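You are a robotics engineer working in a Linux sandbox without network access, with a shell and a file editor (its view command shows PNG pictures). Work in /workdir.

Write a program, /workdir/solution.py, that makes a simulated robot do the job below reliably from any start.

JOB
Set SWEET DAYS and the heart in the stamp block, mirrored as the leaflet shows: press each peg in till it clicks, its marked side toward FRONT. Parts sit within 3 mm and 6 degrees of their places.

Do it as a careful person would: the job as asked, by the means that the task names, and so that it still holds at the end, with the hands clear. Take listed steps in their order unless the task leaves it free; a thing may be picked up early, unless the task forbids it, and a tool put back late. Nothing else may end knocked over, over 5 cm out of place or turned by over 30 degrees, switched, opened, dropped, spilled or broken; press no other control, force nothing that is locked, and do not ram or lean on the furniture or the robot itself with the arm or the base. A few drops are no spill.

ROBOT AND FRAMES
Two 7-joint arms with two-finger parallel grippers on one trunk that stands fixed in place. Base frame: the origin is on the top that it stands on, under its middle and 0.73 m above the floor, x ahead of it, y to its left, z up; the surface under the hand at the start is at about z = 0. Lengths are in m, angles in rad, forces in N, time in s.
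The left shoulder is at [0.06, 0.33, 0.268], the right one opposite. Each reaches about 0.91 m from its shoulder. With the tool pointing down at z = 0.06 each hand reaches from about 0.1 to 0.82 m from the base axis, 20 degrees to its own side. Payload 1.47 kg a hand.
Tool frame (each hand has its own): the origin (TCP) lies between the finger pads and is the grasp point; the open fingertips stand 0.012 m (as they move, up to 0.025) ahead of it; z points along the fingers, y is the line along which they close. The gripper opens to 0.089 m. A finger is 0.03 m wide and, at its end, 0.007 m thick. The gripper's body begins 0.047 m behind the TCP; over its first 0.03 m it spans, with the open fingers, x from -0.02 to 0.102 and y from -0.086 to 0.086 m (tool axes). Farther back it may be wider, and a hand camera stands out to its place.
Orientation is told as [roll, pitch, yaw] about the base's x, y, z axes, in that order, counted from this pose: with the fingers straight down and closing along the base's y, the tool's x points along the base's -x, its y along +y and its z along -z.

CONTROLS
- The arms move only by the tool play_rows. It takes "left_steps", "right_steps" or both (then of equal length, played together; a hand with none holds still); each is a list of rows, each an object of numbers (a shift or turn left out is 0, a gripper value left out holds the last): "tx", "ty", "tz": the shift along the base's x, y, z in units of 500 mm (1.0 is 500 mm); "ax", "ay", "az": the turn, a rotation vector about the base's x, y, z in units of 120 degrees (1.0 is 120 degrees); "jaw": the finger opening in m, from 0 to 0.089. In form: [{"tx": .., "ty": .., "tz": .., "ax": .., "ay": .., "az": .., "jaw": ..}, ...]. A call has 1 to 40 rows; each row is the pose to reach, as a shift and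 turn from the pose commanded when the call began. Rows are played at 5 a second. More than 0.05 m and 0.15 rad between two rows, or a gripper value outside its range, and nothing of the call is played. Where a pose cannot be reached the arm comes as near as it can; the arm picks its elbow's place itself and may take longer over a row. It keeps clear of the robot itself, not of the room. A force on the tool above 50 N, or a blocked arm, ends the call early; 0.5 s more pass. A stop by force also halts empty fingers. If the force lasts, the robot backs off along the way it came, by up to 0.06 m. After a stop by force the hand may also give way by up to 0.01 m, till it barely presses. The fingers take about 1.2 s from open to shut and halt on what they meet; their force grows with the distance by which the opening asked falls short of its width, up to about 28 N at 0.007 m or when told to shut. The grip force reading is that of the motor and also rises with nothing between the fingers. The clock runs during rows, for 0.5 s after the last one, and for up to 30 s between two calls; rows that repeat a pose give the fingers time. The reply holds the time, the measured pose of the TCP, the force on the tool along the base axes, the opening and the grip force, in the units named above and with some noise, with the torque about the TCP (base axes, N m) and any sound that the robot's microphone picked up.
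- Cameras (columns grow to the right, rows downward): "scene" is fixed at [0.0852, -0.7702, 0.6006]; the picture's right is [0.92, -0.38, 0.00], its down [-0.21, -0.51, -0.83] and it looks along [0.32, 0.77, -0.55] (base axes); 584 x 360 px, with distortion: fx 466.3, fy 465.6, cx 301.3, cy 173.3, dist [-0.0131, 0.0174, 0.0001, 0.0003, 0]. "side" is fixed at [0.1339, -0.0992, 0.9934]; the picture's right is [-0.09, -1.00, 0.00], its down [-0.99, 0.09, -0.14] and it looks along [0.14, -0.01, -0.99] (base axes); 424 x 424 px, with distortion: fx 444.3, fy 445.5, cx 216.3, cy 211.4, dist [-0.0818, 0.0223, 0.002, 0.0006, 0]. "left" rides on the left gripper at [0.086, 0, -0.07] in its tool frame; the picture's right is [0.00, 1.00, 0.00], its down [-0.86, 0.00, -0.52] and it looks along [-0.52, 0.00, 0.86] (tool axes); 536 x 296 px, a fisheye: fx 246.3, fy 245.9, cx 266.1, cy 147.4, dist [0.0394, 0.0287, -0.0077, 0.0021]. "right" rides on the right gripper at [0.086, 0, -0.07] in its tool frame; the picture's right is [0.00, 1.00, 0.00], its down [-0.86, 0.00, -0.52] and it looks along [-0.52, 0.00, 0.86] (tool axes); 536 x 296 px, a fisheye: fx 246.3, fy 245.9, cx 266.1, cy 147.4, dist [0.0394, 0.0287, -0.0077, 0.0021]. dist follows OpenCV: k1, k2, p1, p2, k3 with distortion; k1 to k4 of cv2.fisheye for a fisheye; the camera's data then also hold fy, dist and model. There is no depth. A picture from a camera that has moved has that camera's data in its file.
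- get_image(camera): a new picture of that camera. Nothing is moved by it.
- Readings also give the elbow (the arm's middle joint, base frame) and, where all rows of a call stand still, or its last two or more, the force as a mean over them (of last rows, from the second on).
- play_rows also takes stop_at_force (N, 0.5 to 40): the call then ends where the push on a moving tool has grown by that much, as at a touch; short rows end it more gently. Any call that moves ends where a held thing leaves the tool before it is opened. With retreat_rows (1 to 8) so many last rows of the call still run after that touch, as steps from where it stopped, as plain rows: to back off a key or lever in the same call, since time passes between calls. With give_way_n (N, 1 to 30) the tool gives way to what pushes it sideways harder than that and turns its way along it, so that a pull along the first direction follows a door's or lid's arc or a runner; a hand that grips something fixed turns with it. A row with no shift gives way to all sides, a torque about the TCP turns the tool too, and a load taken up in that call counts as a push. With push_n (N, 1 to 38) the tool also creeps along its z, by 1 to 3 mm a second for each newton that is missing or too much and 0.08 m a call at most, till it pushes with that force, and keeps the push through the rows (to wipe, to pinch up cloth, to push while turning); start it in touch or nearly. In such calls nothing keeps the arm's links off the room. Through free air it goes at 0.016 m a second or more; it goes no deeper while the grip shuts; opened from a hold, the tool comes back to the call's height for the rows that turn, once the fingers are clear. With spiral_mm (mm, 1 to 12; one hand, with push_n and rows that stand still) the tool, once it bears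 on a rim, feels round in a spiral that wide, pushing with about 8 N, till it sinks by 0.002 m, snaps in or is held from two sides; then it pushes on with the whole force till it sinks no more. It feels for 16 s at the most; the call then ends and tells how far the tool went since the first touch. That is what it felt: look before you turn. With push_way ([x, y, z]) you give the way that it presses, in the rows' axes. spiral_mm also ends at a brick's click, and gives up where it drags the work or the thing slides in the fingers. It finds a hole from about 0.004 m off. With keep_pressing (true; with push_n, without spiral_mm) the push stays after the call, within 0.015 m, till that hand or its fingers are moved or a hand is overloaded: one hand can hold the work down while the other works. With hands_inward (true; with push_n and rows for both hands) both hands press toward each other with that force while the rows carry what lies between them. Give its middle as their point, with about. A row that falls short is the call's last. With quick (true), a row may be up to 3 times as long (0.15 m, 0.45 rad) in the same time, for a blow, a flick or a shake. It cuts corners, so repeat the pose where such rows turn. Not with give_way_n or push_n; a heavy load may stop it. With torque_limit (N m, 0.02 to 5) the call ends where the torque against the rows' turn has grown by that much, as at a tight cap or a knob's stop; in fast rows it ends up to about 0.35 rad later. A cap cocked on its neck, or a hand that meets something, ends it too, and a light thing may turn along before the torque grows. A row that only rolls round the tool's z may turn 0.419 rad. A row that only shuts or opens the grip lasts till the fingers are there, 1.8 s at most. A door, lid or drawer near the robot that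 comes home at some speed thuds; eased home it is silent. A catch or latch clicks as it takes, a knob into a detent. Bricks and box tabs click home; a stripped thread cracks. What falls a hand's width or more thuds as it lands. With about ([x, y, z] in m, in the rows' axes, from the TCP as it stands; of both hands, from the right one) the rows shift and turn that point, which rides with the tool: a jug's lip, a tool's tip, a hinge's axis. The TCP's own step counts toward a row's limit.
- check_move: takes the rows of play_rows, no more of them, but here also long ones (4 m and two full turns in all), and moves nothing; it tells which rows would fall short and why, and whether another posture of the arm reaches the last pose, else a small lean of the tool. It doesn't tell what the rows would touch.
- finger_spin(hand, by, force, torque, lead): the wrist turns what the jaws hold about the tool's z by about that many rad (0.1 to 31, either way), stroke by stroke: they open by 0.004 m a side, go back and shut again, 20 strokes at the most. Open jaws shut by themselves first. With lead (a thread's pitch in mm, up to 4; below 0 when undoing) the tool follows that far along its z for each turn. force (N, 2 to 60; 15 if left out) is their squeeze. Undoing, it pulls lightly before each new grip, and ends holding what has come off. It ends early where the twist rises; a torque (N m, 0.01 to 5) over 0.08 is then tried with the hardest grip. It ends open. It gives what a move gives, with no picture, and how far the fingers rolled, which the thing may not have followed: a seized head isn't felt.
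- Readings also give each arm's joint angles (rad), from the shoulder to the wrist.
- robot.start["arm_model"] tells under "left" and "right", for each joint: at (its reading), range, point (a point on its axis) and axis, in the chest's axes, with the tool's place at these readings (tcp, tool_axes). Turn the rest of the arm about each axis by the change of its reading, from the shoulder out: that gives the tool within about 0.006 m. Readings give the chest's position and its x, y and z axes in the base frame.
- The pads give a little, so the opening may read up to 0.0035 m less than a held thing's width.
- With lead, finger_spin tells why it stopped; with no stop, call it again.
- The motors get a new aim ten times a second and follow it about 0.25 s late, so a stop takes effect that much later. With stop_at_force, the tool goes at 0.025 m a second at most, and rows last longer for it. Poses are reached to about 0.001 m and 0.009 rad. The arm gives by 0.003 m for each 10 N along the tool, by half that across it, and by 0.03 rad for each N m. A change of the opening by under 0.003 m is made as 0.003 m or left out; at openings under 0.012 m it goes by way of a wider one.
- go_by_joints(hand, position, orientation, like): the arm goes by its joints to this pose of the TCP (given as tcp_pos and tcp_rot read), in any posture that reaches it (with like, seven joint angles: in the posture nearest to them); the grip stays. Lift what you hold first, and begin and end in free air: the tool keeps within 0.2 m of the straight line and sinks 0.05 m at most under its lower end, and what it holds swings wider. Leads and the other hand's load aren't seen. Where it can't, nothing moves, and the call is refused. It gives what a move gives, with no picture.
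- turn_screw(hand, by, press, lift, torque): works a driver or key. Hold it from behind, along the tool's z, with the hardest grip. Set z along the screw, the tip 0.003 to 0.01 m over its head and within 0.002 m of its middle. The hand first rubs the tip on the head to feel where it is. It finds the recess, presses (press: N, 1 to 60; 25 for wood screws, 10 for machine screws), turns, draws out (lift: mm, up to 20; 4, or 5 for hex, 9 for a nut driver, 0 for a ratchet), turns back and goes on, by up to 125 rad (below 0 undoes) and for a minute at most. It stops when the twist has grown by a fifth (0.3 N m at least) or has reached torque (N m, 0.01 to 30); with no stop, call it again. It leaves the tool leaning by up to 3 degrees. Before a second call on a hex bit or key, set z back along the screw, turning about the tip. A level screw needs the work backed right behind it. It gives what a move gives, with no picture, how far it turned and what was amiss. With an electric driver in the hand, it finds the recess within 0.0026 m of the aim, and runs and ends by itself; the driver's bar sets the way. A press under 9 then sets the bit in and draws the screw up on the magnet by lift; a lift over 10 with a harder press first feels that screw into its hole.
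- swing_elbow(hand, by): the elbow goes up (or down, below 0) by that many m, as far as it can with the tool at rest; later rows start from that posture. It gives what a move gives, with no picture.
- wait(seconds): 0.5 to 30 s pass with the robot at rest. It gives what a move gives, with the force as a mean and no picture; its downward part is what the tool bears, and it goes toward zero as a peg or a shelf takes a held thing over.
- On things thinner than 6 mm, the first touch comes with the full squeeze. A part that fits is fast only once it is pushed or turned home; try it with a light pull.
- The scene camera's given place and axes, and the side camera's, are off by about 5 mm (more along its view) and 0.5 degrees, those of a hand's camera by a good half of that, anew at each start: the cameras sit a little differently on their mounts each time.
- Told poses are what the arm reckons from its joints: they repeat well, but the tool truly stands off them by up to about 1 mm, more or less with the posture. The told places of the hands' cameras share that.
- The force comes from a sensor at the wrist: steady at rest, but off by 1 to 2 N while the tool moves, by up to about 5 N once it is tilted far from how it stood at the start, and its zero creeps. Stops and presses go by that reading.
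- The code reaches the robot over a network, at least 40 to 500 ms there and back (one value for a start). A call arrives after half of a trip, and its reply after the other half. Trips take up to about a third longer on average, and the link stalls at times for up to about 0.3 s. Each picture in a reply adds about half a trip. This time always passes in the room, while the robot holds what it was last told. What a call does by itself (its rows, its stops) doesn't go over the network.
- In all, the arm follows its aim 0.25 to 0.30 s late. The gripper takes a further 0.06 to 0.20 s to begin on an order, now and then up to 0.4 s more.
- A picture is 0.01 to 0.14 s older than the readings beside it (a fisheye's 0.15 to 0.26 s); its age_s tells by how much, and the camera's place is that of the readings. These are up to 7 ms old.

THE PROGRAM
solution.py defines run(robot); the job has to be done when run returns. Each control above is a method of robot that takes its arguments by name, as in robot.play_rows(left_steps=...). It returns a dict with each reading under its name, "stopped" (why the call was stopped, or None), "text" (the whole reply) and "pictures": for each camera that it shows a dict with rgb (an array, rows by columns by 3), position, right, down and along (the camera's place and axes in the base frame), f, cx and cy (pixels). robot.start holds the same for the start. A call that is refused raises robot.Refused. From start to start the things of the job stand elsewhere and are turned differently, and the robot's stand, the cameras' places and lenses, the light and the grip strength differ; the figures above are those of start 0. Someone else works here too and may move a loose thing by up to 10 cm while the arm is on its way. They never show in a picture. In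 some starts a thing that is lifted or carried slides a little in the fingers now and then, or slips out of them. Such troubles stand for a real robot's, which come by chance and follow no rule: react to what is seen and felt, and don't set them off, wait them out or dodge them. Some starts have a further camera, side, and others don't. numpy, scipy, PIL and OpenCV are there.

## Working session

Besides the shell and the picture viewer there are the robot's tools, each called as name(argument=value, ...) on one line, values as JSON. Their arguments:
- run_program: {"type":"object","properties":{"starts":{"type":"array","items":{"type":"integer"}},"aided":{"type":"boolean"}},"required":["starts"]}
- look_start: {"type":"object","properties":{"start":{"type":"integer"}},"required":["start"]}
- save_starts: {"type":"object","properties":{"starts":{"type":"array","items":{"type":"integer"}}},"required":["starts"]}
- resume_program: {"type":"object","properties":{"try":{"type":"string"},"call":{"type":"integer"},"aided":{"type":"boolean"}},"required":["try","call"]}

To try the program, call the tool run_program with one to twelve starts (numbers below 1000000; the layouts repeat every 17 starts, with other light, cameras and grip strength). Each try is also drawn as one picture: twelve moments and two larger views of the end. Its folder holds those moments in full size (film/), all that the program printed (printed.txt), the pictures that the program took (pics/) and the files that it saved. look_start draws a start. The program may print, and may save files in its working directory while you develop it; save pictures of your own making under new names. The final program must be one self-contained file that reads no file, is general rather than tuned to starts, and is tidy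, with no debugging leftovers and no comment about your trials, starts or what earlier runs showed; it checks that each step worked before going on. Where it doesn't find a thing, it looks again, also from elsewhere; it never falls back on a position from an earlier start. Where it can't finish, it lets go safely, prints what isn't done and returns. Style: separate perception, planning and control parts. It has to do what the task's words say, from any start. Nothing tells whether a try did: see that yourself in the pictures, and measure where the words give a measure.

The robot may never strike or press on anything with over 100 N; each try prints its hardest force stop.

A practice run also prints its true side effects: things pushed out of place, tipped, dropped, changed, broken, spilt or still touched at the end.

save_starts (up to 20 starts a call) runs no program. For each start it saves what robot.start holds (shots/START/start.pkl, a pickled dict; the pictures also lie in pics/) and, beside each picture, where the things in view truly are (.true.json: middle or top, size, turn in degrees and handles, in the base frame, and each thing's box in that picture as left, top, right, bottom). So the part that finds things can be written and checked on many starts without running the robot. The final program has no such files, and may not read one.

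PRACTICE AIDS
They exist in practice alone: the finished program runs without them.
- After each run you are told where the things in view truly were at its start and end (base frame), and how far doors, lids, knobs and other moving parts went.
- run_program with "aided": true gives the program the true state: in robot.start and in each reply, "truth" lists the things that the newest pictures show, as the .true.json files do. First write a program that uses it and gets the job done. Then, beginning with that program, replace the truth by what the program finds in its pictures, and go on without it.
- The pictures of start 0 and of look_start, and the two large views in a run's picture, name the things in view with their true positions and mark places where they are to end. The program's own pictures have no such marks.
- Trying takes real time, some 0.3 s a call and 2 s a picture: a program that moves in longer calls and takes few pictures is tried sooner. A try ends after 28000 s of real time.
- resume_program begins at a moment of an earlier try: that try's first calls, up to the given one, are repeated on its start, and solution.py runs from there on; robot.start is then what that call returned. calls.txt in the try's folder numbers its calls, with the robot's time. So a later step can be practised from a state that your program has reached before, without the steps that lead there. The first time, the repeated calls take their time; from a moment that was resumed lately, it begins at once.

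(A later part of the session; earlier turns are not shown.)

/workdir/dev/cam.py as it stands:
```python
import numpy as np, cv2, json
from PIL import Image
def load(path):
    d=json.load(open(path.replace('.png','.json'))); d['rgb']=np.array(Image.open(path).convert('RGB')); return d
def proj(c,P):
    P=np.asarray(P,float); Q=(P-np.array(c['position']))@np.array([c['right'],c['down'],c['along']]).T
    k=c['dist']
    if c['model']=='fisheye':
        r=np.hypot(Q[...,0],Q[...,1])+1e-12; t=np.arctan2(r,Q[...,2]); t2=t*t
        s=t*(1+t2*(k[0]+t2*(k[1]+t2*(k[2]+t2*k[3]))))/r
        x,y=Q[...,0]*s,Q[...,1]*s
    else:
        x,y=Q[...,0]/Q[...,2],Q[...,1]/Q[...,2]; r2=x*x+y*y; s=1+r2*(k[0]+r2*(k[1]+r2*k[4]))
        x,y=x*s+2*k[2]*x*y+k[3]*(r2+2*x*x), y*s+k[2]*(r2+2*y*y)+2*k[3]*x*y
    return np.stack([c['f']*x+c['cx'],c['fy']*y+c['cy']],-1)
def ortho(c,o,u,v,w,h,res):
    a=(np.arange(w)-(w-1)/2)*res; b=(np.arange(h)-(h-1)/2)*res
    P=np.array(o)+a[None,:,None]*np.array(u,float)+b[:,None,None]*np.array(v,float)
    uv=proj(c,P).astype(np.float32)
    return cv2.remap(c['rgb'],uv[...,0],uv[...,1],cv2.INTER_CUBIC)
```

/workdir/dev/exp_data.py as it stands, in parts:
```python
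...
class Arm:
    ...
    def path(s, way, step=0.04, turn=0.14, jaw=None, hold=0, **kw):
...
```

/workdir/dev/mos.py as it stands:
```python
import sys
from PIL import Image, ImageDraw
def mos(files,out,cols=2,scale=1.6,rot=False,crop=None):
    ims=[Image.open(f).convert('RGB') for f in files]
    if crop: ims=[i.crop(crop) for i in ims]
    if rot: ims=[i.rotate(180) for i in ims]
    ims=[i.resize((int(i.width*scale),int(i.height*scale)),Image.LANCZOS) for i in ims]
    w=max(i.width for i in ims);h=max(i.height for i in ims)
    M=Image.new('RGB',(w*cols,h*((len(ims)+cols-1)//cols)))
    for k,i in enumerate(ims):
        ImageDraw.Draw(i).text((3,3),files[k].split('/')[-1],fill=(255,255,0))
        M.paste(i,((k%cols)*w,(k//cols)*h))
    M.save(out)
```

run_program(starts=[17,18,20,21,23,24,26,27,29,31,32,33], aided=true)

```text
start 17: the program ran to its end; ended at 98 s after 50 calls; force stops 0; side effects: none; picture: runs/007_start17/film.png
truly, at the start (base frame, m): pink letter peg middle [0.38, 0.13, 0.032], turned 0.0 degrees; teal letter peg middle [0.25, -0.24, 0.032], turned -90.0 degrees; yellow letter peg middle [0.25, 0.04, 0.032], turned -90.0 degrees; yellow letter peg middle [0.369, -0.319, 0.027], turned -92.0 degrees; purple letter peg middle [0.25, -0.33, 0.032], turned -180.0 degrees; blue letter peg middle [0.315, 0.085, 0.032], turned -90.0 degrees; orange letter peg middle [0.38, -0.24, 0.032], turned -75.0 degrees; green letter peg middle [0.25, 0.13, 0.032], turned -110.0 degrees; pink letter peg middle [0.38, 0.04, 0.032], turned -90.0 degrees; red heart peg middle [0.315, -0.285, 0.032], turned -90.0 degrees; stamp block middle [0.31, -0.1, 0.033], turned -90.0 degrees; grey project board middle [0.33, -0.1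, 0.014], turned -90.0 degrees; stamp leaflet middle [0.615, -0.1, 0.133], turned -90.0 degrees; teal t-shirt middle [0.288, -0.6, 0.033], its own corners (two of the hem, then the upper outer ends) [[0.209, -0.547, 0.002], [0.385, -0.526, 0.005], [0.355, -0.595, 0.001], [0.267, -0.603, 0.001]], the middle of its top edge [0.353, -0.617, 0.002], 18% lying open; wooden heart middle [0.449, -0.56, 0.009], turned -75.0 degrees
truly, at the end (base frame, m): pink letter peg middle [0.38, 0.13, 0.032], turned 0.0 degrees; teal letter peg middle [0.25, -0.24, 0.032], turned -90.0 degrees; yellow letter peg middle [0.25, 0.04, 0.032], turned -90.0 degrees; yellow letter peg middle [0.369, -0.319, 0.027], turned -92.0 degrees; purple letter peg middle [0.25, -0.33, 0.032], turned -180.0 degrees; blue letter peg middle [0.315, 0.085, 0.032], turned -90.0 degrees; orange letter peg middle [0.38, -0.24, 0.032], turned -75.0 degrees; green letter peg middle [0.25, 0.13, 0.032], turned -110.0 degrees; pink letter peg middle [0.38, 0.04, 0.032], turned -90.0 degrees; red heart peg middle [0.315, -0.285, 0.032], turned -90.0 degrees; wooden heart middle [0.449, -0.56, 0.009], turned -75.0 degrees; teal t-shirt middle [0.288, -0.6, 0.033], its own corners (two of the hem, then the upper outer ends) [[0.209, -0.547, 0.002], [0.385, -0.526, 0.005], [0.355, -0.595, 0.001], [0.267, -0.603, 0.001]], the middle of its top edge [0.353, -0.617, 0.002], 18% lying open; stamp block middle [0.31, -0.1, 0.033], turned -90.0 degrees; grey project board middle [0.33, -0.1, 0.014], turned -90.0 degrees; stamp leaflet middle [0.615, -0.1, 0.133], turned -90.0 degrees
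short [0.38, 0.42, 0.28] 1.57 [0.3864 0.263  0.2103] [-1.655  0.991  2.138  2.459 -0.81   1.436 -0.18 ]

start 18: the program ran to its end; ended at 90 s after 53 calls; force stops 0; side effects: none; picture: runs/007_start18/film.png
truly, at the start (base frame, m): pink letter peg middle [0.43, 0.28, 0.032], turned 0.0 degrees; teal letter peg middle [0.3, -0.09, 0.032], turned -90.0 degrees; yellow letter peg middle [0.301, 0.21, 0.027], turned -159.0 degrees; yellow letter peg middle [0.43, -0.18, 0.032], turned 90.0 degrees; purple letter peg middle [0.3, -0.18, 0.032], turned -180.0 degrees; blue letter peg middle [0.346, 0.235, 0.027], turned -162.0 degrees; orange letter peg middle [0.43, -0.09, 0.032], turned -75.0 degrees; green letter peg middle [0.3, 0.28, 0.032], turned -110.0 degrees; pink letter peg middle [0.418, 0.204, 0.027], turned -175.0 degrees; red heart peg middle [0.35, -0.118, 0.027], turned -58.0 degrees; stamp block middle [0.36, 0.05, 0.033], turned -90.0 degrees; stamp leaflet middle [0.66, 0.031, 0.133], turned -89.0 degrees; grey project board middle [0.38, 0.05, 0.014], turned -90.0 degrees; wooden heart middle [0.499, -0.41, 0.009], turned -75.0 degrees
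truly, at the end (base frame, m): pink letter peg middle [0.43, 0.28, 0.032], turned 0.0 degrees; teal letter peg middle [0.3, -0.09, 0.032], turned -90.0 degrees; yellow letter peg middle [0.301, 0.21, 0.027], turned -159.0 degrees; yellow letter peg middle [0.43, -0.18, 0.032], turned 90.0 degrees; purple letter peg middle [0.3, -0.18, 0.032], turned -180.0 degrees; blue letter peg middle [0.346, 0.235, 0.027], turned -162.0 degrees; orange letter peg middle [0.43, -0.09, 0.032], turned -75.0 degrees; green letter peg middle [0.3, 0.28, 0.032], turned -110.0 degrees; pink letter peg middle [0.418, 0.204, 0.027], turned -175.0 degrees; red heart peg middle [0.35, -0.118, 0.027], turned -58.0 degrees; teal t-shirt middle [0.338, -0.45, 0.033], its own corners (two of the hem, then the upper outer ends) [[0.259, -0.397, 0.002], [0.434, -0.376, 0.005], [0.405, -0.445, 0.001], [0.317, -0.453, 0.001]], the middle of its top edge [0.402, -0.467, 0.002], 18% lying open; wooden heart middle [0.499, -0.41, 0.009], turned -75.0 degrees; stamp block middle [0.36, 0.05, 0.033], turned -90.0 degrees

start 20: the program ran to its end; ended at 68 s after 53 calls; force stops 0; side effects: none; picture: runs/007_start20/film.png
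truly, at the start (base frame, m): pink letter peg middle [0.413, 0.331, 0.027], turned 108.0 degrees; teal letter peg middle [0.3, -0.04, 0.032], turned -90.0 degrees; yellow letter peg middle [0.3, 0.24, 0.032], turned -90.0 degrees; yellow letter peg middle [0.43, -0.13, 0.032], turned 90.0 degrees; purple letter peg middle [0.3, -0.13, 0.032], turned -180.0 degrees; blue letter peg middle [0.365, 0.285, 0.032], turned -90.0 degrees; orange letter peg middle [0.43, -0.04, 0.032], turned -75.0 degrees; green letter peg middle [0.312, 0.34, 0.027], turned 88.0 degrees; pink letter peg middle [0.416, 0.236, 0.027], turned 31.0 degrees; red heart peg middle [0.365, -0.085, 0.032], turned -90.0 degrees; stamp leaflet middle [0.662, 0.084, 0.133], turned -89.0 degrees; stamp block middle [0.36, 0.1, 0.033], turned -90.0 degrees; grey project board middle [0.38, 0.1, 0.014], turned -90.0 degrees
truly, at the end (base frame, m): pink letter peg middle [0.413, 0.331, 0.027], turned 108.0 degrees; teal letter peg middle [0.3, -0.04, 0.032], turned -90.0 degrees; yellow letter peg middle [0.3, 0.24, 0.032], turned -90.0 degrees; yellow letter peg middle [0.43, -0.13, 0.032], turned 90.0 degrees; purple letter peg middle [0.3, -0.13, 0.032], turned -180.0 degrees; blue letter peg middle [0.365, 0.285, 0.032], turned -90.0 degrees; orange letter peg middle [0.43, -0.04, 0.032], turned -75.0 degrees; green letter peg middle [0.312, 0.34, 0.027], turned 88.0 degrees; pink letter peg middle [0.416, 0.236, 0.027], turned 31.0 degrees; red heart peg middle [0.365, -0.085, 0.032], turned -90.0 degrees; teal t-shirt middle [0.338, -0.4, 0.033], its own corners (two of the hem, then the upper outer ends) [[0.259, -0.347, 0.002], [0.434, -0.327, 0.005], [0.405, -0.395, 0.001], [0.316,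 -0.403, 0.001]], the middle of its top edge [0.402, -0.417, 0.002], 18% lying open; wooden heart middle [0.499, -0.36, 0.009], turned -75.0 degrees; stamp block middle [0.36, 0.1, 0.033], turned -90.0 degrees; grey project board middle [0.38, 0.1, 0.014], turned -90.0 degrees
short [0.42, 0.12, 0.26] 3.141592653589793 [0.3802 0.417  0.2792] [-2.66  -1.948  0.442  2.149  1.197  2.705  3.06 ]
short [0.36, 0.1, 0.12] 4.741592653589793 [0.3802 0.417  0.2792] [-2.658 -1.946  0.442  2.149  1.197  2.705  3.06 ]
short [0.36, 0.1, 0.12] 3.141592653589793 [0.3802 0.417  0.2792] [-2.658 -1.948  0.442  2.149  1.197  2.705  3.06 ]
short [0.36, 0.1, 0.12] 1.541592653589793 [0.3802 0.417  0.2792] [-2.658 -1.948  0.442  2.149  1.197  2.705  3.06 ]
short [0.43, 0.26, 0.2] 3.141592653589793 [0.3802 0.417  0.2792] [-2.658 -1.948  0.442  2.149  1.197  2.705  3.06 ]
short [0.40994211021517146, 0.3356340911685018, 0.09] 3.096743313665919 [0.3802 0.417  0.2792] [-2.658 -1.948  0.442  2.149  1.197  2.705  3.06 ]
short [0.4107401781572319, 0.3239181001183736, 0.09] 2.1202657677627976 [0.3802 0.417  0.2792] [-2.658 -1.948  0.442  2.149  1.197  2.705  3.06 ]
short [0.3003774414816164, 0.23982393901348223, 0.09] 3.8142468025517546 [0.3802 0.417  0.2792] [-2.658 -1.948  0.442  2.149  1.197  2.705  3.06 ]
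short [0.36493157823739564, 0.2881168647970294, 0.09] 3.414628046008148 [0.3802 0.417  0.2792] [-2.658 -1.948  0.442  2.149  1.197  2.705  3.06 ]
short [0.3136579929221633, 0.34057038457514444, 0.09] 1.6161420406068827 [0.3802 0.417  0.2792] [-2.658 -1.948  0.442  2.149  1.197  2.705  3.06 ]
short [0.31096527109272426, 0.3402174499979714, 0.09] 4.364095625868282 [0.3802 0.417  0.2792] [-2.658 -1.948  0.442  2.149  1.197  2.705  3.06 ]
short [0.4099246426535277, 0.23904028607018746, 0.09] 1.6378595157568112 [0.3802 0.417  0.2792] [-2.658 -1.948  0.442  2.149  1.197  2.705  3.06 ]
short [0.4125850551763684, 0.23489377265958444, 0.09] 3.7866124557406384 [0.3802 0.417  0.2792] [-2.658 -1.948  0.442  2.149  1.197  2.705  3.06 ]
short [0.38, 0.42, 0.28] 1.57 [0.3802 0.417  0.2792] [-2.658 -1.948  0.442  2.149  1.197  2.705  3.06 ]
short [0.36, 0.1, 0.12] -4.741592653589793 [0.3734 0.0498 0.1517] [ 0.112  0.234  0.81   2.065 -0.216  0.929  2.279]
short [0.36, 0.1, 0.12] -3.141592653589793 [0.3731 0.0505 0.1516] [ 0.11   0.234  0.813  2.066 -0.215  0.923  2.257]
short [0.36, 0.1, 0.12] -1.541592653589793 [0.3734 0.0521 0.15  ] [ 0.106  0.243  0.819  2.063 -0.223  0.923  2.189]

start 21: the program ran to its end; ended at 90 s after 56 calls; force stops 0; side effects: none; picture: runs/007_start21/film.png
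truly, at the start (base frame, m): pink letter peg middle [0.447, 0.23, 0.027], turned 61.0 degrees; teal letter peg middle [0.304, -0.128, 0.027], turned -158.0 degrees; yellow letter peg middle [0.3, 0.14, 0.032], turned -90.0 degrees; yellow letter peg middle [0.43, -0.23, 0.032], turned 90.0 degrees; purple letter peg middle [0.3, -0.23, 0.032], turned -180.0 degrees; blue letter peg middle [0.378, 0.191, 0.027], turned 119.0 degrees; orange letter peg middle [0.43, -0.14, 0.032], turned -75.0 degrees; green letter peg middle [0.315, 0.222, 0.027], turned 112.0 degrees; pink letter peg middle [0.447, 0.132, 0.027], turned 23.0 degrees; red heart peg middle [0.375, -0.177, 0.027], turned 2.0 degrees; stamp block middle [0.36, 0.0, 0.033], turned -90.0 degrees; grey project board middle [0.38, 0.0, 0.014], turned -90.0 degrees; stamp leaflet middle [0.666, -0.05, 0.133], turned -90.0 degrees
truly, at the end (base frame, m): pink letter peg middle [0.447, 0.23, 0.027], turned 61.0 degrees; teal letter peg middle [0.304, -0.128, 0.027], turned -158.0 degrees; yellow letter peg middle [0.3, 0.14, 0.032], turned -90.0 degrees; yellow letter peg middle [0.43, -0.23, 0.032], turned 90.0 degrees; purple letter peg middle [0.3, -0.23, 0.032], turned -180.0 degrees; blue letter peg middle [0.378, 0.191, 0.027], turned 119.0 degrees; orange letter peg middle [0.43, -0.14, 0.032], turned -75.0 degrees; green letter peg middle [0.315, 0.222, 0.027], turned 112.0 degrees; pink letter peg middle [0.447, 0.132, 0.027], turned 23.0 degrees; red heart peg middle [0.375, -0.177, 0.027], turned 2.0 degrees; teal t-shirt middle [0.338, -0.5, 0.033], its own corners (two of the hem, then the upper outer ends) [[0.259, -0.447, 0.002], [0.434, -0.426, 0.005], [0.405, -0.495, 0.001], [0.317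, -0.503, 0.001]], the middle of its top edge [0.402, -0.517, 0.002], 18% lying open; wooden heart middle [0.499, -0.46, 0.009], turned -75.0 degrees

start 23: the program ran to its end; ended at 105 s after 51 calls; force stops 0; side effects: none; picture: runs/007_start23/film.png
truly, at the start (base frame, m): pink letter peg middle [0.38, 0.13, 0.032], turned 0.0 degrees; teal letter peg middle [0.25, -0.24, 0.032], turned -90.0 degrees; yellow letter peg middle [0.25, 0.055, 0.027], turned -4.0 degrees; yellow letter peg middle [0.38, -0.33, 0.032], turned 90.0 degrees; purple letter peg middle [0.237, -0.34, 0.027], turned -34.0 degrees; blue letter peg middle [0.311, 0.105, 0.027], turned -98.0 degrees; orange letter peg middle [0.38, -0.24, 0.032], turned -75.0 degrees; green letter peg middle [0.25, 0.13, 0.032], turned -110.0 degrees; pink letter peg middle [0.38, 0.04, 0.032], turned -90.0 degrees; red heart peg middle [0.315, -0.285, 0.032], turned -90.0 degrees; stamp block middle [0.31, -0.1, 0.033], turned -90.0 degrees; stamp leaflet middle [0.612, -0.149, 0.133], turned -88.0 degrees; grey project board middle [0.33, -0.1, 0.014], turned -90.0 degrees; wooden heart middle [0.449, -0.56, 0.009], turned -75.0 degrees; teal t-shirt middle [0.288, -0.6, 0.033], its own corners (two of the hem, then the upper outer ends) [[0.209, -0.547, 0.002], [0.385, -0.526, 0.005], [0.355, -0.595, 0.001], [0.267, -0.603, 0.001]], the middle of its top edge [0.353, -0.617, 0.002], 18% lying open
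truly, at the end (base frame, m): pink letter peg middle [0.38, 0.13, 0.032], turned 0.0 degrees; teal letter peg middle [0.25, -0.24, 0.032], turned -90.0 degrees; yellow letter peg middle [0.25, 0.055, 0.027], turned -4.0 degrees; yellow letter peg middle [0.38, -0.33, 0.032], turned 90.0 degrees; purple letter peg middle [0.237, -0.34, 0.027], turned -34.0 degrees; blue letter peg middle [0.311, 0.105, 0.027], turned -98.0 degrees; orange letter peg middle [0.38, -0.24, 0.032], turned -75.0 degrees; green letter peg middle [0.25, 0.13, 0.032], turned -110.0 degrees; pink letter peg middle [0.38, 0.04, 0.032], turned -90.0 degrees; red heart peg middle [0.315, -0.285, 0.032], turned -90.0 degrees; wooden heart middle [0.449, -0.56, 0.009], turned -75.0 degrees; teal t-shirt middle [0.288, -0.6, 0.033], its own corners (two of the hem, then the upper outer ends) [[0.209, -0.547, 0.002], [0.385, -0.526, 0.005], [0.355, -0.595, 0.001], [0.267, -0.603, 0.001]], the middle of its top edge [0.353, -0.617, 0.002], 18% lying open; stamp leaflet middle [0.612, -0.149, 0.133], turned -88.0 degrees; stamp block middle [0.31, -0.1, 0.033], turned -90.0 degrees; grey project board middle [0.33, -0.1, 0.014], turned -90.0 degrees

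start 24: the program ran to its end; ended at 86 s after 51 calls; force stops 0; side effects: none; picture: runs/007_start24/film.png
truly, at the start (base frame, m): pink letter peg middle [0.446, 0.226, 0.027], turned -41.0 degrees; teal letter peg middle [0.3, -0.14, 0.032], turned -90.0 degrees; yellow letter peg middle [0.31, 0.154, 0.027], turned -17.0 degrees; yellow letter peg middle [0.447, -0.217, 0.027], turned 91.0 degrees; purple letter peg middle [0.3, -0.23, 0.032], turned -180.0 degrees; blue letter peg middle [0.365, 0.185, 0.032], turned -90.0 degrees; orange letter peg middle [0.43, -0.14, 0.032], turned -75.0 degrees; green letter peg middle [0.3, 0.23, 0.032], turned -110.0 degrees; pink letter peg middle [0.43, 0.14, 0.032], turned -90.0 degrees; red heart peg middle [0.365, -0.185, 0.032], turned -90.0 degrees; stamp block middle [0.36, 0.0, 0.033], turned -90.0 degrees; grey project board middle [0.38, 0.0, 0.014], turned -90.0 degrees; stamp leaflet middle [0.657, -0.021, 0.133], turned -89.0 degrees
truly, at the end (base frame, m): pink letter peg middle [0.446, 0.226, 0.027], turned -41.0 degrees; teal letter peg middle [0.3, -0.14, 0.032], turned -90.0 degrees; yellow letter peg middle [0.31, 0.154, 0.027], turned -17.0 degrees; yellow letter peg middle [0.447, -0.217, 0.027], turned 91.0 degrees; purple letter peg middle [0.3, -0.23, 0.032], turned -180.0 degrees; blue letter peg middle [0.365, 0.185, 0.032], turned -90.0 degrees; orange letter peg middle [0.43, -0.14, 0.032], turned -75.0 degrees; green letter peg middle [0.3, 0.23, 0.032], turned -110.0 degrees; pink letter peg middle [0.43, 0.14, 0.032], turned -90.0 degrees; red heart peg middle [0.365, -0.185, 0.032], turned -90.0 degrees; teal t-shirt middle [0.338, -0.5, 0.033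], its own corners (two of the hem, then the upper outer ends) [[0.259, -0.447, 0.002], [0.434, -0.426, 0.005], [0.405, -0.495, 0.001], [0.317, -0.503, 0.001]], the middle of its top edge [0.402, -0.517, 0.002], 18% lying open; wooden heart middle [0.499, -0.46, 0.009], turned -75.0 degrees

start 26: the program ran to its end; ended at 100 s after 51 calls; force stops 0; side effects: none; picture: runs/007_start26/film.png
truly, at the start (base frame, m): pink letter peg middle [0.43, 0.23, 0.032], turned 0.0 degrees; teal letter peg middle [0.3, -0.14, 0.032], turned -90.0 degrees; yellow letter peg middle [0.3, 0.14, 0.032], turned -90.0 degrees; yellow letter peg middle [0.413, -0.23, 0.027], turned -121.0 degrees; purple letter peg middle [0.312, -0.223, 0.027], turned 69.0 degrees; blue letter peg middle [0.365, 0.185, 0.032], turned -90.0 degrees; orange letter peg middle [0.43, -0.14, 0.032], turned -75.0 degrees; green letter peg middle [0.3, 0.23, 0.032], turned -110.0 degrees; pink letter peg middle [0.43, 0.14, 0.032], turned -90.0 degrees; red heart peg middle [0.349, -0.2, 0.027], turned -123.0 degrees; stamp block middle [0.36, 0.0, 0.033], turned -90.0 degrees; grey project board middle [0.38, 0.0, 0.014], turned -90.0 degrees; stamp leaflet middle [0.658, -0.014, 0.133], turned -90.0 degrees
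truly, at the end (base frame, m): pink letter peg middle [0.43, 0.23, 0.032], turned 0.0 degrees; teal letter peg middle [0.3, -0.14, 0.032], turned -90.0 degrees; yellow letter peg middle [0.3, 0.14, 0.032], turned -90.0 degrees; yellow letter peg middle [0.413, -0.23, 0.027], turned -121.0 degrees; purple letter peg middle [0.286, -0.31, 0.027], turned 79.0 degrees; blue letter peg middle [0.365, 0.185, 0.032], turned -90.0 degrees; orange letter peg middle [0.43, -0.14, 0.032], turned -75.0 degrees; green letter peg middle [0.3, 0.23, 0.032], turned -110.0 degrees; pink letter peg middle [0.43, 0.14, 0.032], turned -90.0 degrees; red heart peg middle [0.349, -0.2, 0.027], turned -123.0 degrees; teal t-shirt middle [0.338, -0.5, 0.033], its own corners (two of the hem, then the upper outer ends) [[0.259, -0.447, 0.002], [0.434, -0.427, 0.005], [0.405, -0.495, 0.001], [0.316, -0.503, 0.001]], the middle of its top edge [0.402, -0.517, 0.002], 18% lying open; wooden heart middle [0.499, -0.46, 0.009], turned -75.0 degrees

start 27: the program ran to its end; ended at 84 s after 50 calls; force stops 0; side effects: none; picture: runs/007_start27/film.png
truly, at the start (base frame, m): pink letter peg middle [0.397, 0.167, 0.027], turned -28.0 degrees; teal letter peg middle [0.25, -0.19, 0.032], turned -90.0 degrees; yellow letter peg middle [0.25, 0.09, 0.032], turned -90.0 degrees; yellow letter peg middle [0.38, -0.28, 0.032], turned 90.0 degrees; purple letter peg middle [0.265, -0.271, 0.027], turned 179.0 degrees; blue letter peg middle [0.315, 0.135, 0.032], turned -90.0 degrees; orange letter peg middle [0.38, -0.19, 0.032], turned -75.0 degrees; green letter peg middle [0.25, 0.18, 0.032], turned -110.0 degrees; pink letter peg middle [0.38, 0.09, 0.032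], turned -90.0 degrees; red heart peg middle [0.315, -0.221, 0.027], turned -73.0 degrees; stamp block middle [0.31, -0.05, 0.033], turned -90.0 degrees; grey project board middle [0.33, -0.05, 0.014], turned -90.0 degrees; stamp leaflet middle [0.611, -0.033, 0.133], turned -90.0 degrees
truly, at the end (base frame, m): pink letter peg middle [0.397, 0.167, 0.027], turned -28.0 degrees; teal letter peg middle [0.25, -0.19, 0.032], turned -90.0 degrees; yellow letter peg middle [0.25, 0.09, 0.032], turned -90.0 degrees; yellow letter peg middle [0.38, -0.28, 0.032], turned 90.0 degrees; purple letter peg middle [0.265, -0.271, 0.027], turned 179.0 degrees; blue letter peg middle [0.315, 0.135, 0.032], turned -90.0 degrees; orange letter peg middle [0.38, -0.19, 0.032], turned -75.0 degrees; green letter peg middle [0.25, 0.18, 0.032], turned -110.0 degrees; pink letter peg middle [0.38, 0.09, 0.032], turned -90.0 degrees; red heart peg middle [0.315, -0.221, 0.027], turned -73.0 degrees; teal t-shirt middle [0.288, -0.55, 0.033], its own corners (two of the hem, then the upper outer ends) [[0.209, -0.497, 0.002], [0.384, -0.477, 0.005], [0.355, -0.545, 0.001], [0.266, -0.553, 0.001]], the middle of its top edge [0.352, -0.567, 0.002], 18% lying open; wooden heart middle [0.449, -0.51, 0.009], turned -75.0 degrees

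start 29: the program ran to its end; ended at 80 s after 51 calls; force stops 0; side effects: none; picture: runs/007_start29/film.png
truly, at the start (base frame, m): pink letter peg middle [0.43, 0.23, 0.032], turned 0.0 degrees; teal letter peg middle [0.3, -0.14, 0.032], turned -90.0 degrees; yellow letter peg middle [0.319, 0.157, 0.027], turned 129.0 degrees; yellow letter peg middle [0.43, -0.23, 0.032], turned 90.0 degrees; purple letter peg middle [0.3, -0.23, 0.032], turned -180.0 degrees; blue letter peg middle [0.365, 0.185, 0.032], turned -90.0 degrees; orange letter peg middle [0.43, -0.14, 0.032], turned -75.0 degrees; green letter peg middle [0.3, 0.23, 0.032], turned -110.0 degrees; pink letter peg middle [0.426, 0.147, 0.027], turned -21.0 degrees; red heart peg middle [0.365, -0.203, 0.027], turned 160.0 degrees; stamp block middle [0.36, 0.0, 0.033], turned -90.0 degrees; grey project board middle [0.38, 0.0, 0.014], turned -90.0 degrees; stamp leaflet middle [0.666, 0.019, 0.133], turned -91.0 degrees
truly, at the end (base frame, m): pink letter peg middle [0.43, 0.23, 0.032], turned 0.0 degrees; teal letter peg middle [0.3, -0.14, 0.032], turned -90.0 degrees; yellow letter peg middle [0.319, 0.157, 0.027], turned 129.0 degrees; yellow letter peg middle [0.43, -0.23, 0.032], turned 90.0 degrees; purple letter peg middle [0.3, -0.23, 0.032], turned -180.0 degrees; blue letter peg middle [0.365, 0.185, 0.032], turned -90.0 degrees; orange letter peg middle [0.43, -0.14, 0.032], turned -75.0 degrees; green letter peg middle [0.3, 0.23, 0.032], turned -110.0 degrees; pink letter peg middle [0.426, 0.147, 0.027], turned -21.0 degrees; red heart peg middle [0.365, -0.203, 0.027], turned 160.0 degrees; teal t-shirt middle [0.338, -0.5, 0.033], its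 own corners (two of the hem, then the upper outer ends) [[0.259, -0.447, 0.002], [0.434, -0.426, 0.005], [0.405, -0.495, 0.001], [0.317, -0.503, 0.001]], the middle of its top edge [0.402, -0.517, 0.002], 18% lying open; wooden heart middle [0.499, -0.46, 0.009], turned -75.0 degrees

start 31: the program ran to its end; ended at 88 s after 49 calls; force stops 0; side effects: none; picture: runs/007_start31/film.png
truly, at the start (base frame, m): pink letter peg middle [0.38, 0.33, 0.032], turned 0.0 degrees; teal letter peg middle [0.25, -0.04, 0.032], turned -90.0 degrees; yellow letter peg middle [0.25, 0.24, 0.032], turned -90.0 degrees; yellow letter peg middle [0.38, -0.13, 0.032], turned 90.0 degrees; purple letter peg middle [0.25, -0.13, 0.032], turned 180.0 degrees; blue letter peg middle [0.315, 0.285, 0.032], turned -90.0 degrees; orange letter peg middle [0.385, -0.059, 0.027], turned -161.0 degrees; green letter peg middle [0.25, 0.33, 0.032], turned -110.0 degrees; pink letter peg middle [0.38, 0.24, 0.032], turned -90.0 degrees; red heart peg middle [0.299, -0.091, 0.027], turned 39.0 degrees; stamp leaflet middle [0.606, 0.071, 0.133], turned -89.0 degrees; stamp block middle [0.31, 0.1, 0.033], turned -90.0 degrees; grey project board middle [0.33, 0.1, 0.014], turned -90.0 degrees
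truly, at the end (base frame, m): pink letter peg middle [0.38, 0.33, 0.032], turned 0.0 degrees; teal letter peg middle [0.25, -0.04, 0.032], turned -90.0 degrees; yellow letter peg middle [0.25, 0.24, 0.032], turned -90.0 degrees; yellow letter peg middle [0.38, -0.13, 0.032], turned 90.0 degrees; purple letter peg middle [0.25, -0.13, 0.032], turned 180.0 degrees; blue letter peg middle [0.315, 0.285, 0.032], turned -90.0 degrees; orange letter peg middle [0.385, -0.059, 0.027], turned -161.0 degrees; green letter peg middle [0.25, 0.33, 0.032], turned -110.0 degrees; pink letter peg middle [0.38, 0.24, 0.032], turned -90.0 degrees; red heart peg middle [0.299, -0.091, 0.027], turned 39.0 degrees; teal t-shirt middle [0.288, -0.4, 0.033], its own corners (two of the hem, then the upper outer ends) [[0.209, -0.347, 0.002], [0.384, -0.327, 0.005], [0.355, -0.395, 0.001], [0.266, -0.403, 0.001]], the middle of its top edge [0.352, -0.417, 0.002], 18% lying open; wooden heart middle [0.449, -0.36, 0.009], turned -75.0 degrees; stamp block middle [0.31, 0.1, 0.033], turned -90.0 degrees; grey project board middle [0.33, 0.1, 0.014], turned -90.0 degrees

start 32: the program ran to its end; ended at 61 s after 56 calls; force stops 0; side effects: none; picture: runs/007_start32/film.png
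truly, at the start (base frame, m): pink letter peg middle [0.43, 0.33, 0.032], turned 0.0 degrees; teal letter peg middle [0.301, -0.059, 0.027], turned 76.0 degrees; yellow letter peg middle [0.286, 0.256, 0.027], turned 82.0 degrees; yellow letter peg middle [0.43, -0.13, 0.032], turned 90.0 degrees; purple letter peg middle [0.3, -0.13, 0.032], turned -180.0 degrees; blue letter peg middle [0.374, 0.292, 0.027], turned -65.0 degrees; orange letter peg middle [0.43, -0.04, 0.032], turned -75.0 degrees; green letter peg middle [0.303, 0.346, 0.027], turned 143.0 degrees; pink letter peg middle [0.436, 0.259, 0.027], turned 42.0 degrees; red heart peg middle [0.365, -0.085, 0.032], turned -90.0 degrees; stamp leaflet middle [0.66, 0.093, 0.133], turned -88.0 degrees; stamp block middle [0.36, 0.1, 0.033], turned -90.0 degrees; grey project board middle [0.38, 0.1, 0.014], turned -90.0 degrees
truly, at the end (base frame, m): pink letter peg middle [0.43, 0.33, 0.032], turned 0.0 degrees; teal letter peg middle [0.301, -0.059, 0.027], turned 76.0 degrees; yellow letter peg middle [0.286, 0.256, 0.027], turned 82.0 degrees; yellow letter peg middle [0.43, -0.13, 0.032], turned 90.0 degrees; purple letter peg middle [0.3, -0.13, 0.032], turned -180.0 degrees; blue letter peg middle [0.374, 0.292, 0.027], turned -65.0 degrees; orange letter peg middle [0.43, -0.04, 0.032], turned -75.0 degrees; green letter peg middle [0.303, 0.346, 0.027], turned 143.0 degrees; pink letter peg middle [0.436, 0.259, 0.027], turned 42.0 degrees; red heart peg middle [0.365, -0.085, 0.032], turned -90.0 degrees; teal t-shirt middle [0.338, -0.4, 0.033], its own corners (two of the hem, then the upper outer ends) [[0.259, -0.347, 0.002], [0.434, -0.327, 0.005], [0.405, -0.395, 0.001], [0.316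, -0.403, 0.001]], the middle of its top edge [0.402, -0.417, 0.002], 18% lying open; wooden heart middle [0.499, -0.36, 0.009], turned -75.0 degrees; stamp block middle [0.36, 0.1, 0.033], turned -90.0 degrees; grey project board middle [0.38, 0.1, 0.014], turned -90.0 degrees
short [0.42, 0.12, 0.26] 3.141592653589793 [0.3807 0.4164 0.2792] [-2.662 -1.951  0.435  2.152  1.201  2.707  3.061]
short [0.36, 0.1, 0.12] 4.741592653589793 [0.3806 0.4165 0.2793] [-2.662 -1.951  0.436  2.152  1.201  2.707  3.061]
short [0.36, 0.1, 0.12] 3.141592653589793 [0.3806 0.4165 0.2793] [-2.662 -1.951  0.436  2.152  1.201  2.707  3.061]
short [0.36, 0.1, 0.12] 1.541592653589793 [0.3806 0.4165 0.2793] [-2.662 -1.951  0.436  2.152  1.201  2.707  3.061]
short [0.43, 0.26, 0.2] 3.141592653589793 [0.3806 0.4165 0.2793] [-2.662 -1.951  0.436  2.152  1.201  2.707  3.061]
short [0.4241020785702149, 0.3271269795890134, 0.09] 4.720366022990833 [0.3806 0.4165 0.2793] [-2.662 -1.951  0.436  2.152  1.201  2.707  3.061]
short [0.2811422905746539, 0.25554038814841956, 0.09] 4.544491101577666 [0.3806 0.4165 0.2793] [-2.662 -1.951  0.436  2.152  1.201  2.707  3.061]
short [0.2884221742988043, 0.2483999510022588, 0.09] 3.673641905564687 [0.3806 0.4165 0.2793] [-2.662 -1.951  0.436  2.152  1.201  2.707  3.061]
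short [0.3756778548141595, 0.29249664469624664, 0.09] 1.0437620346141996 [0.3806 0.4165 0.2793] [-2.662 -1.951  0.436  2.152  1.201  2.707  3.061]
short [0.37590333590767777, 0.2930820498781799, 0.09] 4.124757841906904 [0.3806 0.4165 0.2793] [-2.662 -1.951  0.436  2.152  1.201  2.707  3.061]
short [0.30551590186307204, 0.34665282324644014, 0.09] 3.668347476348403 [0.3806 0.4165 0.2793] [-2.662 -1.951  0.436  2.152  1.201  2.707  3.061]
short [0.30916236945474806, 0.3491102253343435, 0.09] 2.487347253047874 [0.3806 0.4165 0.2793] [-2.662 -1.951  0.436  2.152  1.201  2.707  3.061]
short [0.43151812793650124, 0.2647639080337645, 0.09] 4.402723615263717 [0.3806 0.4165 0.2793] [-2.662 -1.951  0.436  2.152  1.201  2.707  3.061]
short [0.43573905663447804, 0.26209623848023056, 0.09] 1.2419884232605085 [0.3806 0.4165 0.2793] [-2.662 -1.951  0.436  2.152  1.201  2.707  3.061]
short [0.36, 0.1, 0.12] -4.741592653589793 [0.3733 0.0507 0.1509] [ 0.07   0.246  0.853  2.066 -0.229  0.925  2.29 ]
short [0.36, 0.1, 0.12] -3.141592653589793 [0.3735 0.0503 0.151 ] [ 0.068  0.244  0.855  2.068 -0.227  0.923  2.279]
short [0.36, 0.1, 0.12] -1.541592653589793 [0.373  0.0525 0.1499] [ 0.063  0.257  0.867  2.063 -0.241  0.925  2.169]

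start 33: the program ran to its end; ended at 89 s after 48 calls; force stops 0; side effects: none; picture: runs/007_start33/film.png
truly, at the start (base frame, m): pink letter peg middle [0.378, 0.211, 0.027], turned -95.0 degrees; teal letter peg middle [0.25, -0.14, 0.032], turned -90.0 degrees; yellow letter peg middle [0.25, 0.14, 0.032], turned -90.0 degrees; yellow letter peg middle [0.38, -0.23, 0.032], turned 90.0 degrees; purple letter peg middle [0.25, -0.23, 0.032], turned -180.0 degrees; blue letter peg middle [0.333, 0.176, 0.027], turned 103.0 degrees; orange letter peg middle [0.38, -0.14, 0.032], turned -75.0 degrees; green letter peg middle [0.25, 0.23, 0.032], turned -110.0 degrees; pink letter peg middle [0.38, 0.14, 0.032], turned -90.0 degrees; red heart peg middle [0.315, -0.185, 0.032], turned -90.0 degrees; stamp block middle [0.31, 0.0, 0.033], turned -90.0 degrees; grey project board middle [0.33, 0.0, 0.014], turned -90.0 degrees; stamp leaflet middle [0.615, -0.064, 0.133], turned -89.0 degrees
truly, at the end (base frame, m): pink letter peg middle [0.378, 0.211, 0.027], turned -95.0 degrees; teal letter peg middle [0.25, -0.14, 0.032], turned -90.0 degrees; yellow letter peg middle [0.25, 0.14, 0.032], turned -90.0 degrees; yellow letter peg middle [0.38, -0.23, 0.032], turned 90.0 degrees; purple letter peg middle [0.25, -0.23, 0.032], turned -180.0 degrees; blue letter peg middle [0.333, 0.176, 0.027], turned 103.0 degrees; orange letter peg middle [0.38, -0.14, 0.032], turned -75.0 degrees; green letter peg middle [0.25, 0.23, 0.032], turned -110.0 degrees; pink letter peg middle [0.38, 0.14, 0.032], turned -90.0 degrees; red heart peg middle [0.315, -0.185, 0.032], turned -90.0 degrees; teal t-shirt middle [0.288, -0.5, 0.033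], its own corners (two of the hem, then the upper outer ends) [[0.209, -0.447, 0.002], [0.384, -0.426, 0.005], [0.355, -0.495, 0.001], [0.267, -0.503, 0.001]], the middle of its top edge [0.352, -0.517, 0.002], 18% lying open; wooden heart middle [0.449, -0.46, 0.009], turned -75.0 degrees
```

```bash
cd /workdir
ls runs/007_start17; python3 - <<'EOF'
import pickle
for s in range(17):
    d=pickle.load(open(f'/workdir/shots/{s}/start.pkl','rb')); print(s,d['left_joint angles'],d['left_elbow'],d['left_tcp_rot'],d['right_joint angles'],d['right_tcp_rot'])
import numpy as np
np.set_printoptions(precision=2,suppress=True,linewidth=200)
for d in pickle.load(open('/workdir/runs/007_start17/data.pkl','rb'))[:12]: print(d['tag'],d['side'],d['p'],d['q'])
EOF
```

```text
calls.txt
data.pkl
film
film.png
pics
printed.txt
solution.py
0 [0.864, -0.304, -0.206, 2.073, -0.063, 1.365, -2.461] [0.0431, 0.366, 0.5629] [0.0, 0.0, 0.002] [1.072, -0.738, -0.424, 2.206, -0.281, 1.627, -2.409] [0.0, 0.0, 0.0]
1 [-0.949, -0.609, 0.74, 2.295, 0.407, 1.34, 2.738] [0.01, 0.1989, 0.5311] [0.0, 0.0, 0.0] [0.642, -0.148, 0.065, 2.035, 0.01, 1.255, -2.44] [0.0, 0.0, 0.002]
2 [0.679, -0.269, -0.255, 2.192, -0.072, 1.211, -2.683] [0.046, 0.358, 0.564] [0.0, 0.001, 0.0] [1.101, -0.534, -0.436, 2.152, -0.22, 1.484, -2.403] [-0.002, -0.002, 0.0]
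3 [-0.644, -0.386, 0.351, 2.162, 0.133, 1.346, 2.794] [0.019, 0.277, 0.5579] [0.0, 0.0, 0.0] [0.473, 0.094, 0.188, 1.614, -0.019, 1.433, -2.477] [0.0, -0.002, 0.0]
4 [1.07, -0.44, -0.407, 2.143, -0.171, 1.408, -2.416] [0.039, 0.411, 0.5542] [0.0, 0.0, 0.0] [1.107, -0.524, -0.44, 2.15, -0.215, 1.473, -2.403] [0.002, 0.0, 0.0]
5 [1.353, -0.838, -0.932, 2.168, -0.639, 1.562, -2.515] [0.059, 0.5309, 0.4871] [0.0, 0.002, 0.0] [0.45, 0.129, 0.241, 1.695, -0.031, 1.323, -2.445] [0.0, 0.001, 0.0]
6 [0.703, -0.319, 0.105, 1.96, 0.033, 1.499, -2.34] [0.024, 0.353, 0.563] [0.0, 0.0, 0.002] [1.246, -0.841, -0.688, 2.206, -0.494, 1.641, -2.433] [0.0, 0.0, 0.0]
7 [1.08, -0.55, -0.422, 2.15, -0.216, 1.503, -2.414] [0.0259, 0.439, 0.5431] [0.0, 0.0, 0.0] [1.456, -0.487, -0.867, 2.094, -0.372, 1.389, -2.419] [0.0, -0.001, 0.0]
8 [1.077, -0.52, -0.415, 2.126, -0.206, 1.499, -2.414] [0.0291, 0.431, 0.546] [0.002, -0.004, 0.002] [1.415, -0.51, -0.86, 2.18, -0.393, 1.333, -2.424] [-0.003, 0.002, 0.004]
9 [0.682, -0.288, -0.257, 2.15, -0.077, 1.272, -2.684] [0.0421, 0.362, 0.563] [0.001, 0.0, -0.002] [0.988, -0.456, -0.356, 2.215, -0.157, 1.36, -2.443] [0.0, 0.0, 0.0]
10 [0.897, -0.147, -0.386, 2.066, -0.058, 1.21, -2.606] [0.079, 0.338, 0.5649] [0.0, 0.0, 0.002] [1.396, -0.553, -0.848, 2.197, -0.417, 1.351, -2.419] [0.0, -0.002, 0.002]
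11 [0.92, -0.531, -0.312, 2.15, -0.157, 1.503, -2.482] [0.009, 0.4229, 0.5461] [0.002, 0.002, 0.002] [0.834, -0.332, -0.192, 2.1, -0.063, 1.368, -2.477] [0.002, 0.0, -0.002]
12 [1.225, -0.532, -0.846, 2.124, -0.394, 1.401, -2.618] [0.0569, 0.4549, 0.538] [0.0, 0.0, 0.0] [1.429, -0.461, -0.871, 2.147, -0.358, 1.321, -2.435] [0.0, 0.0, 0.0]
13 [1.065, -0.478, -0.396, 2.059, -0.18, 1.531, -2.424] [0.033, 0.4201, 0.5498] [0.002, 0.0, 0.002] [1.335, -0.66, -0.771, 2.166, -0.445, 1.492, -2.423] [-0.002, -0.002, 0.0]
14 [0.979, -0.808, -0.731, 2.267, -0.503, 1.539, -2.7] [-0.0141, 0.5032, 0.499] [0.0, 0.0, 0.002] [0.593, 0.199, 0.145, 1.553, -0.03, 1.391, -2.4] [0.0, 0.0, 0.0]
15 [-1.014, -0.302, 0.6, 2.135, 0.176, 1.262, 2.653] [0.061, 0.2749, 0.561] [0.002, 0.0, 0.0] [0.428, 0.084, 0.229, 1.686, -0.019, 1.374, -2.482] [0.0, -0.002, 0.0]
16 [1.072, -0.576, -0.417, 2.145, -0.223, 1.536, -2.417] [0.0219, 0.445, 0.54] [0.004, 0.0, 0.0] [1.094, -0.539, -0.436, 2.176, -0.22, 1.464, -2.405] [0.0, 0.0, 0.0]
survey left [0.42 0.12 0.26] [ 0.04 -0.21  0.46  2.15  0.1   1.19  0.45]
calib left [ 0.31 -0.1   0.12] [ 0.32  0.3   0.76  2.09 -0.28  0.85  2.85]
calib left [ 0.31 -0.1   0.12] [ 0.09  0.41  1.02  2.07 -0.45  0.9   1.36]
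calib left [ 0.31 -0.1   0.12] [-0.1   0.66  1.29  2.04 -0.75  1.04 -0.03]
station left [0.38 0.06 0.2 ] [-1.17  0.39  1.97  2.26 -0.41  1.08  1.03]
hover left [0.38 0.13 0.09] [-1.28  0.24  1.81  2.54 -0.37  0.69  1.45]
hover left [0.24 0.04 0.09] [-0.77  0.83  1.76  2.6  -1.    1.04 -0.91]
hover left [0.32 0.08 0.09] [-1.28  0.27  2.01  2.61 -0.39  0.69  1.74]
hover left [0.25 0.13 0.09] [-1.28  0.9   1.98  2.82 -0.97  1.05 -0.12]
hover left [0.38 0.04 0.09] [-0.58  0.41  1.33  2.33 -0.57  0.79  0.86]
survey right [ 0.42 -0.12  0.26] [ 0.74 -0.2  -0.2   2.16 -0.04  1.18  0.56]
calib right [ 0.31 -0.1   0.12] [ 0.65 -0.26  0.09  2.65  0.04  0.75  2.31]
```

```bash
cd /workdir; cat > dev/ds.py <<'EOF'
import pickle,glob,numpy as np
def runs():
    for f in sorted(glob.glob('/workdir/runs/007_start*/data.pkl')):
        s=int(f.split('start')[1].split('/')[0]); D=pickle.load(open(f,'rb'))
        if s in (20,32): D=[d for d in D if d['side']=='right' and d['tag']!='calib']
        yield s,D
EOF
python3 - <<'EOF'
import sys; sys.path.insert(0,'dev')
from ds import *; from PIL import Image
rows=[]
for s,D in list(runs())[:12:2]:
    D=[d for d in D if d['side']=='right']
    pick=[[d for d in D if d['tag']==t][k] for t,k in (('survey',0),('station',0),('hover',1))]
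    rows.append(np.hstack([d['pic']['rgb'] for d in pick]))
Image.fromarray(np.vstack(rows)).save('/tmp/a.png')
EOF
```

```text
(no output)
```

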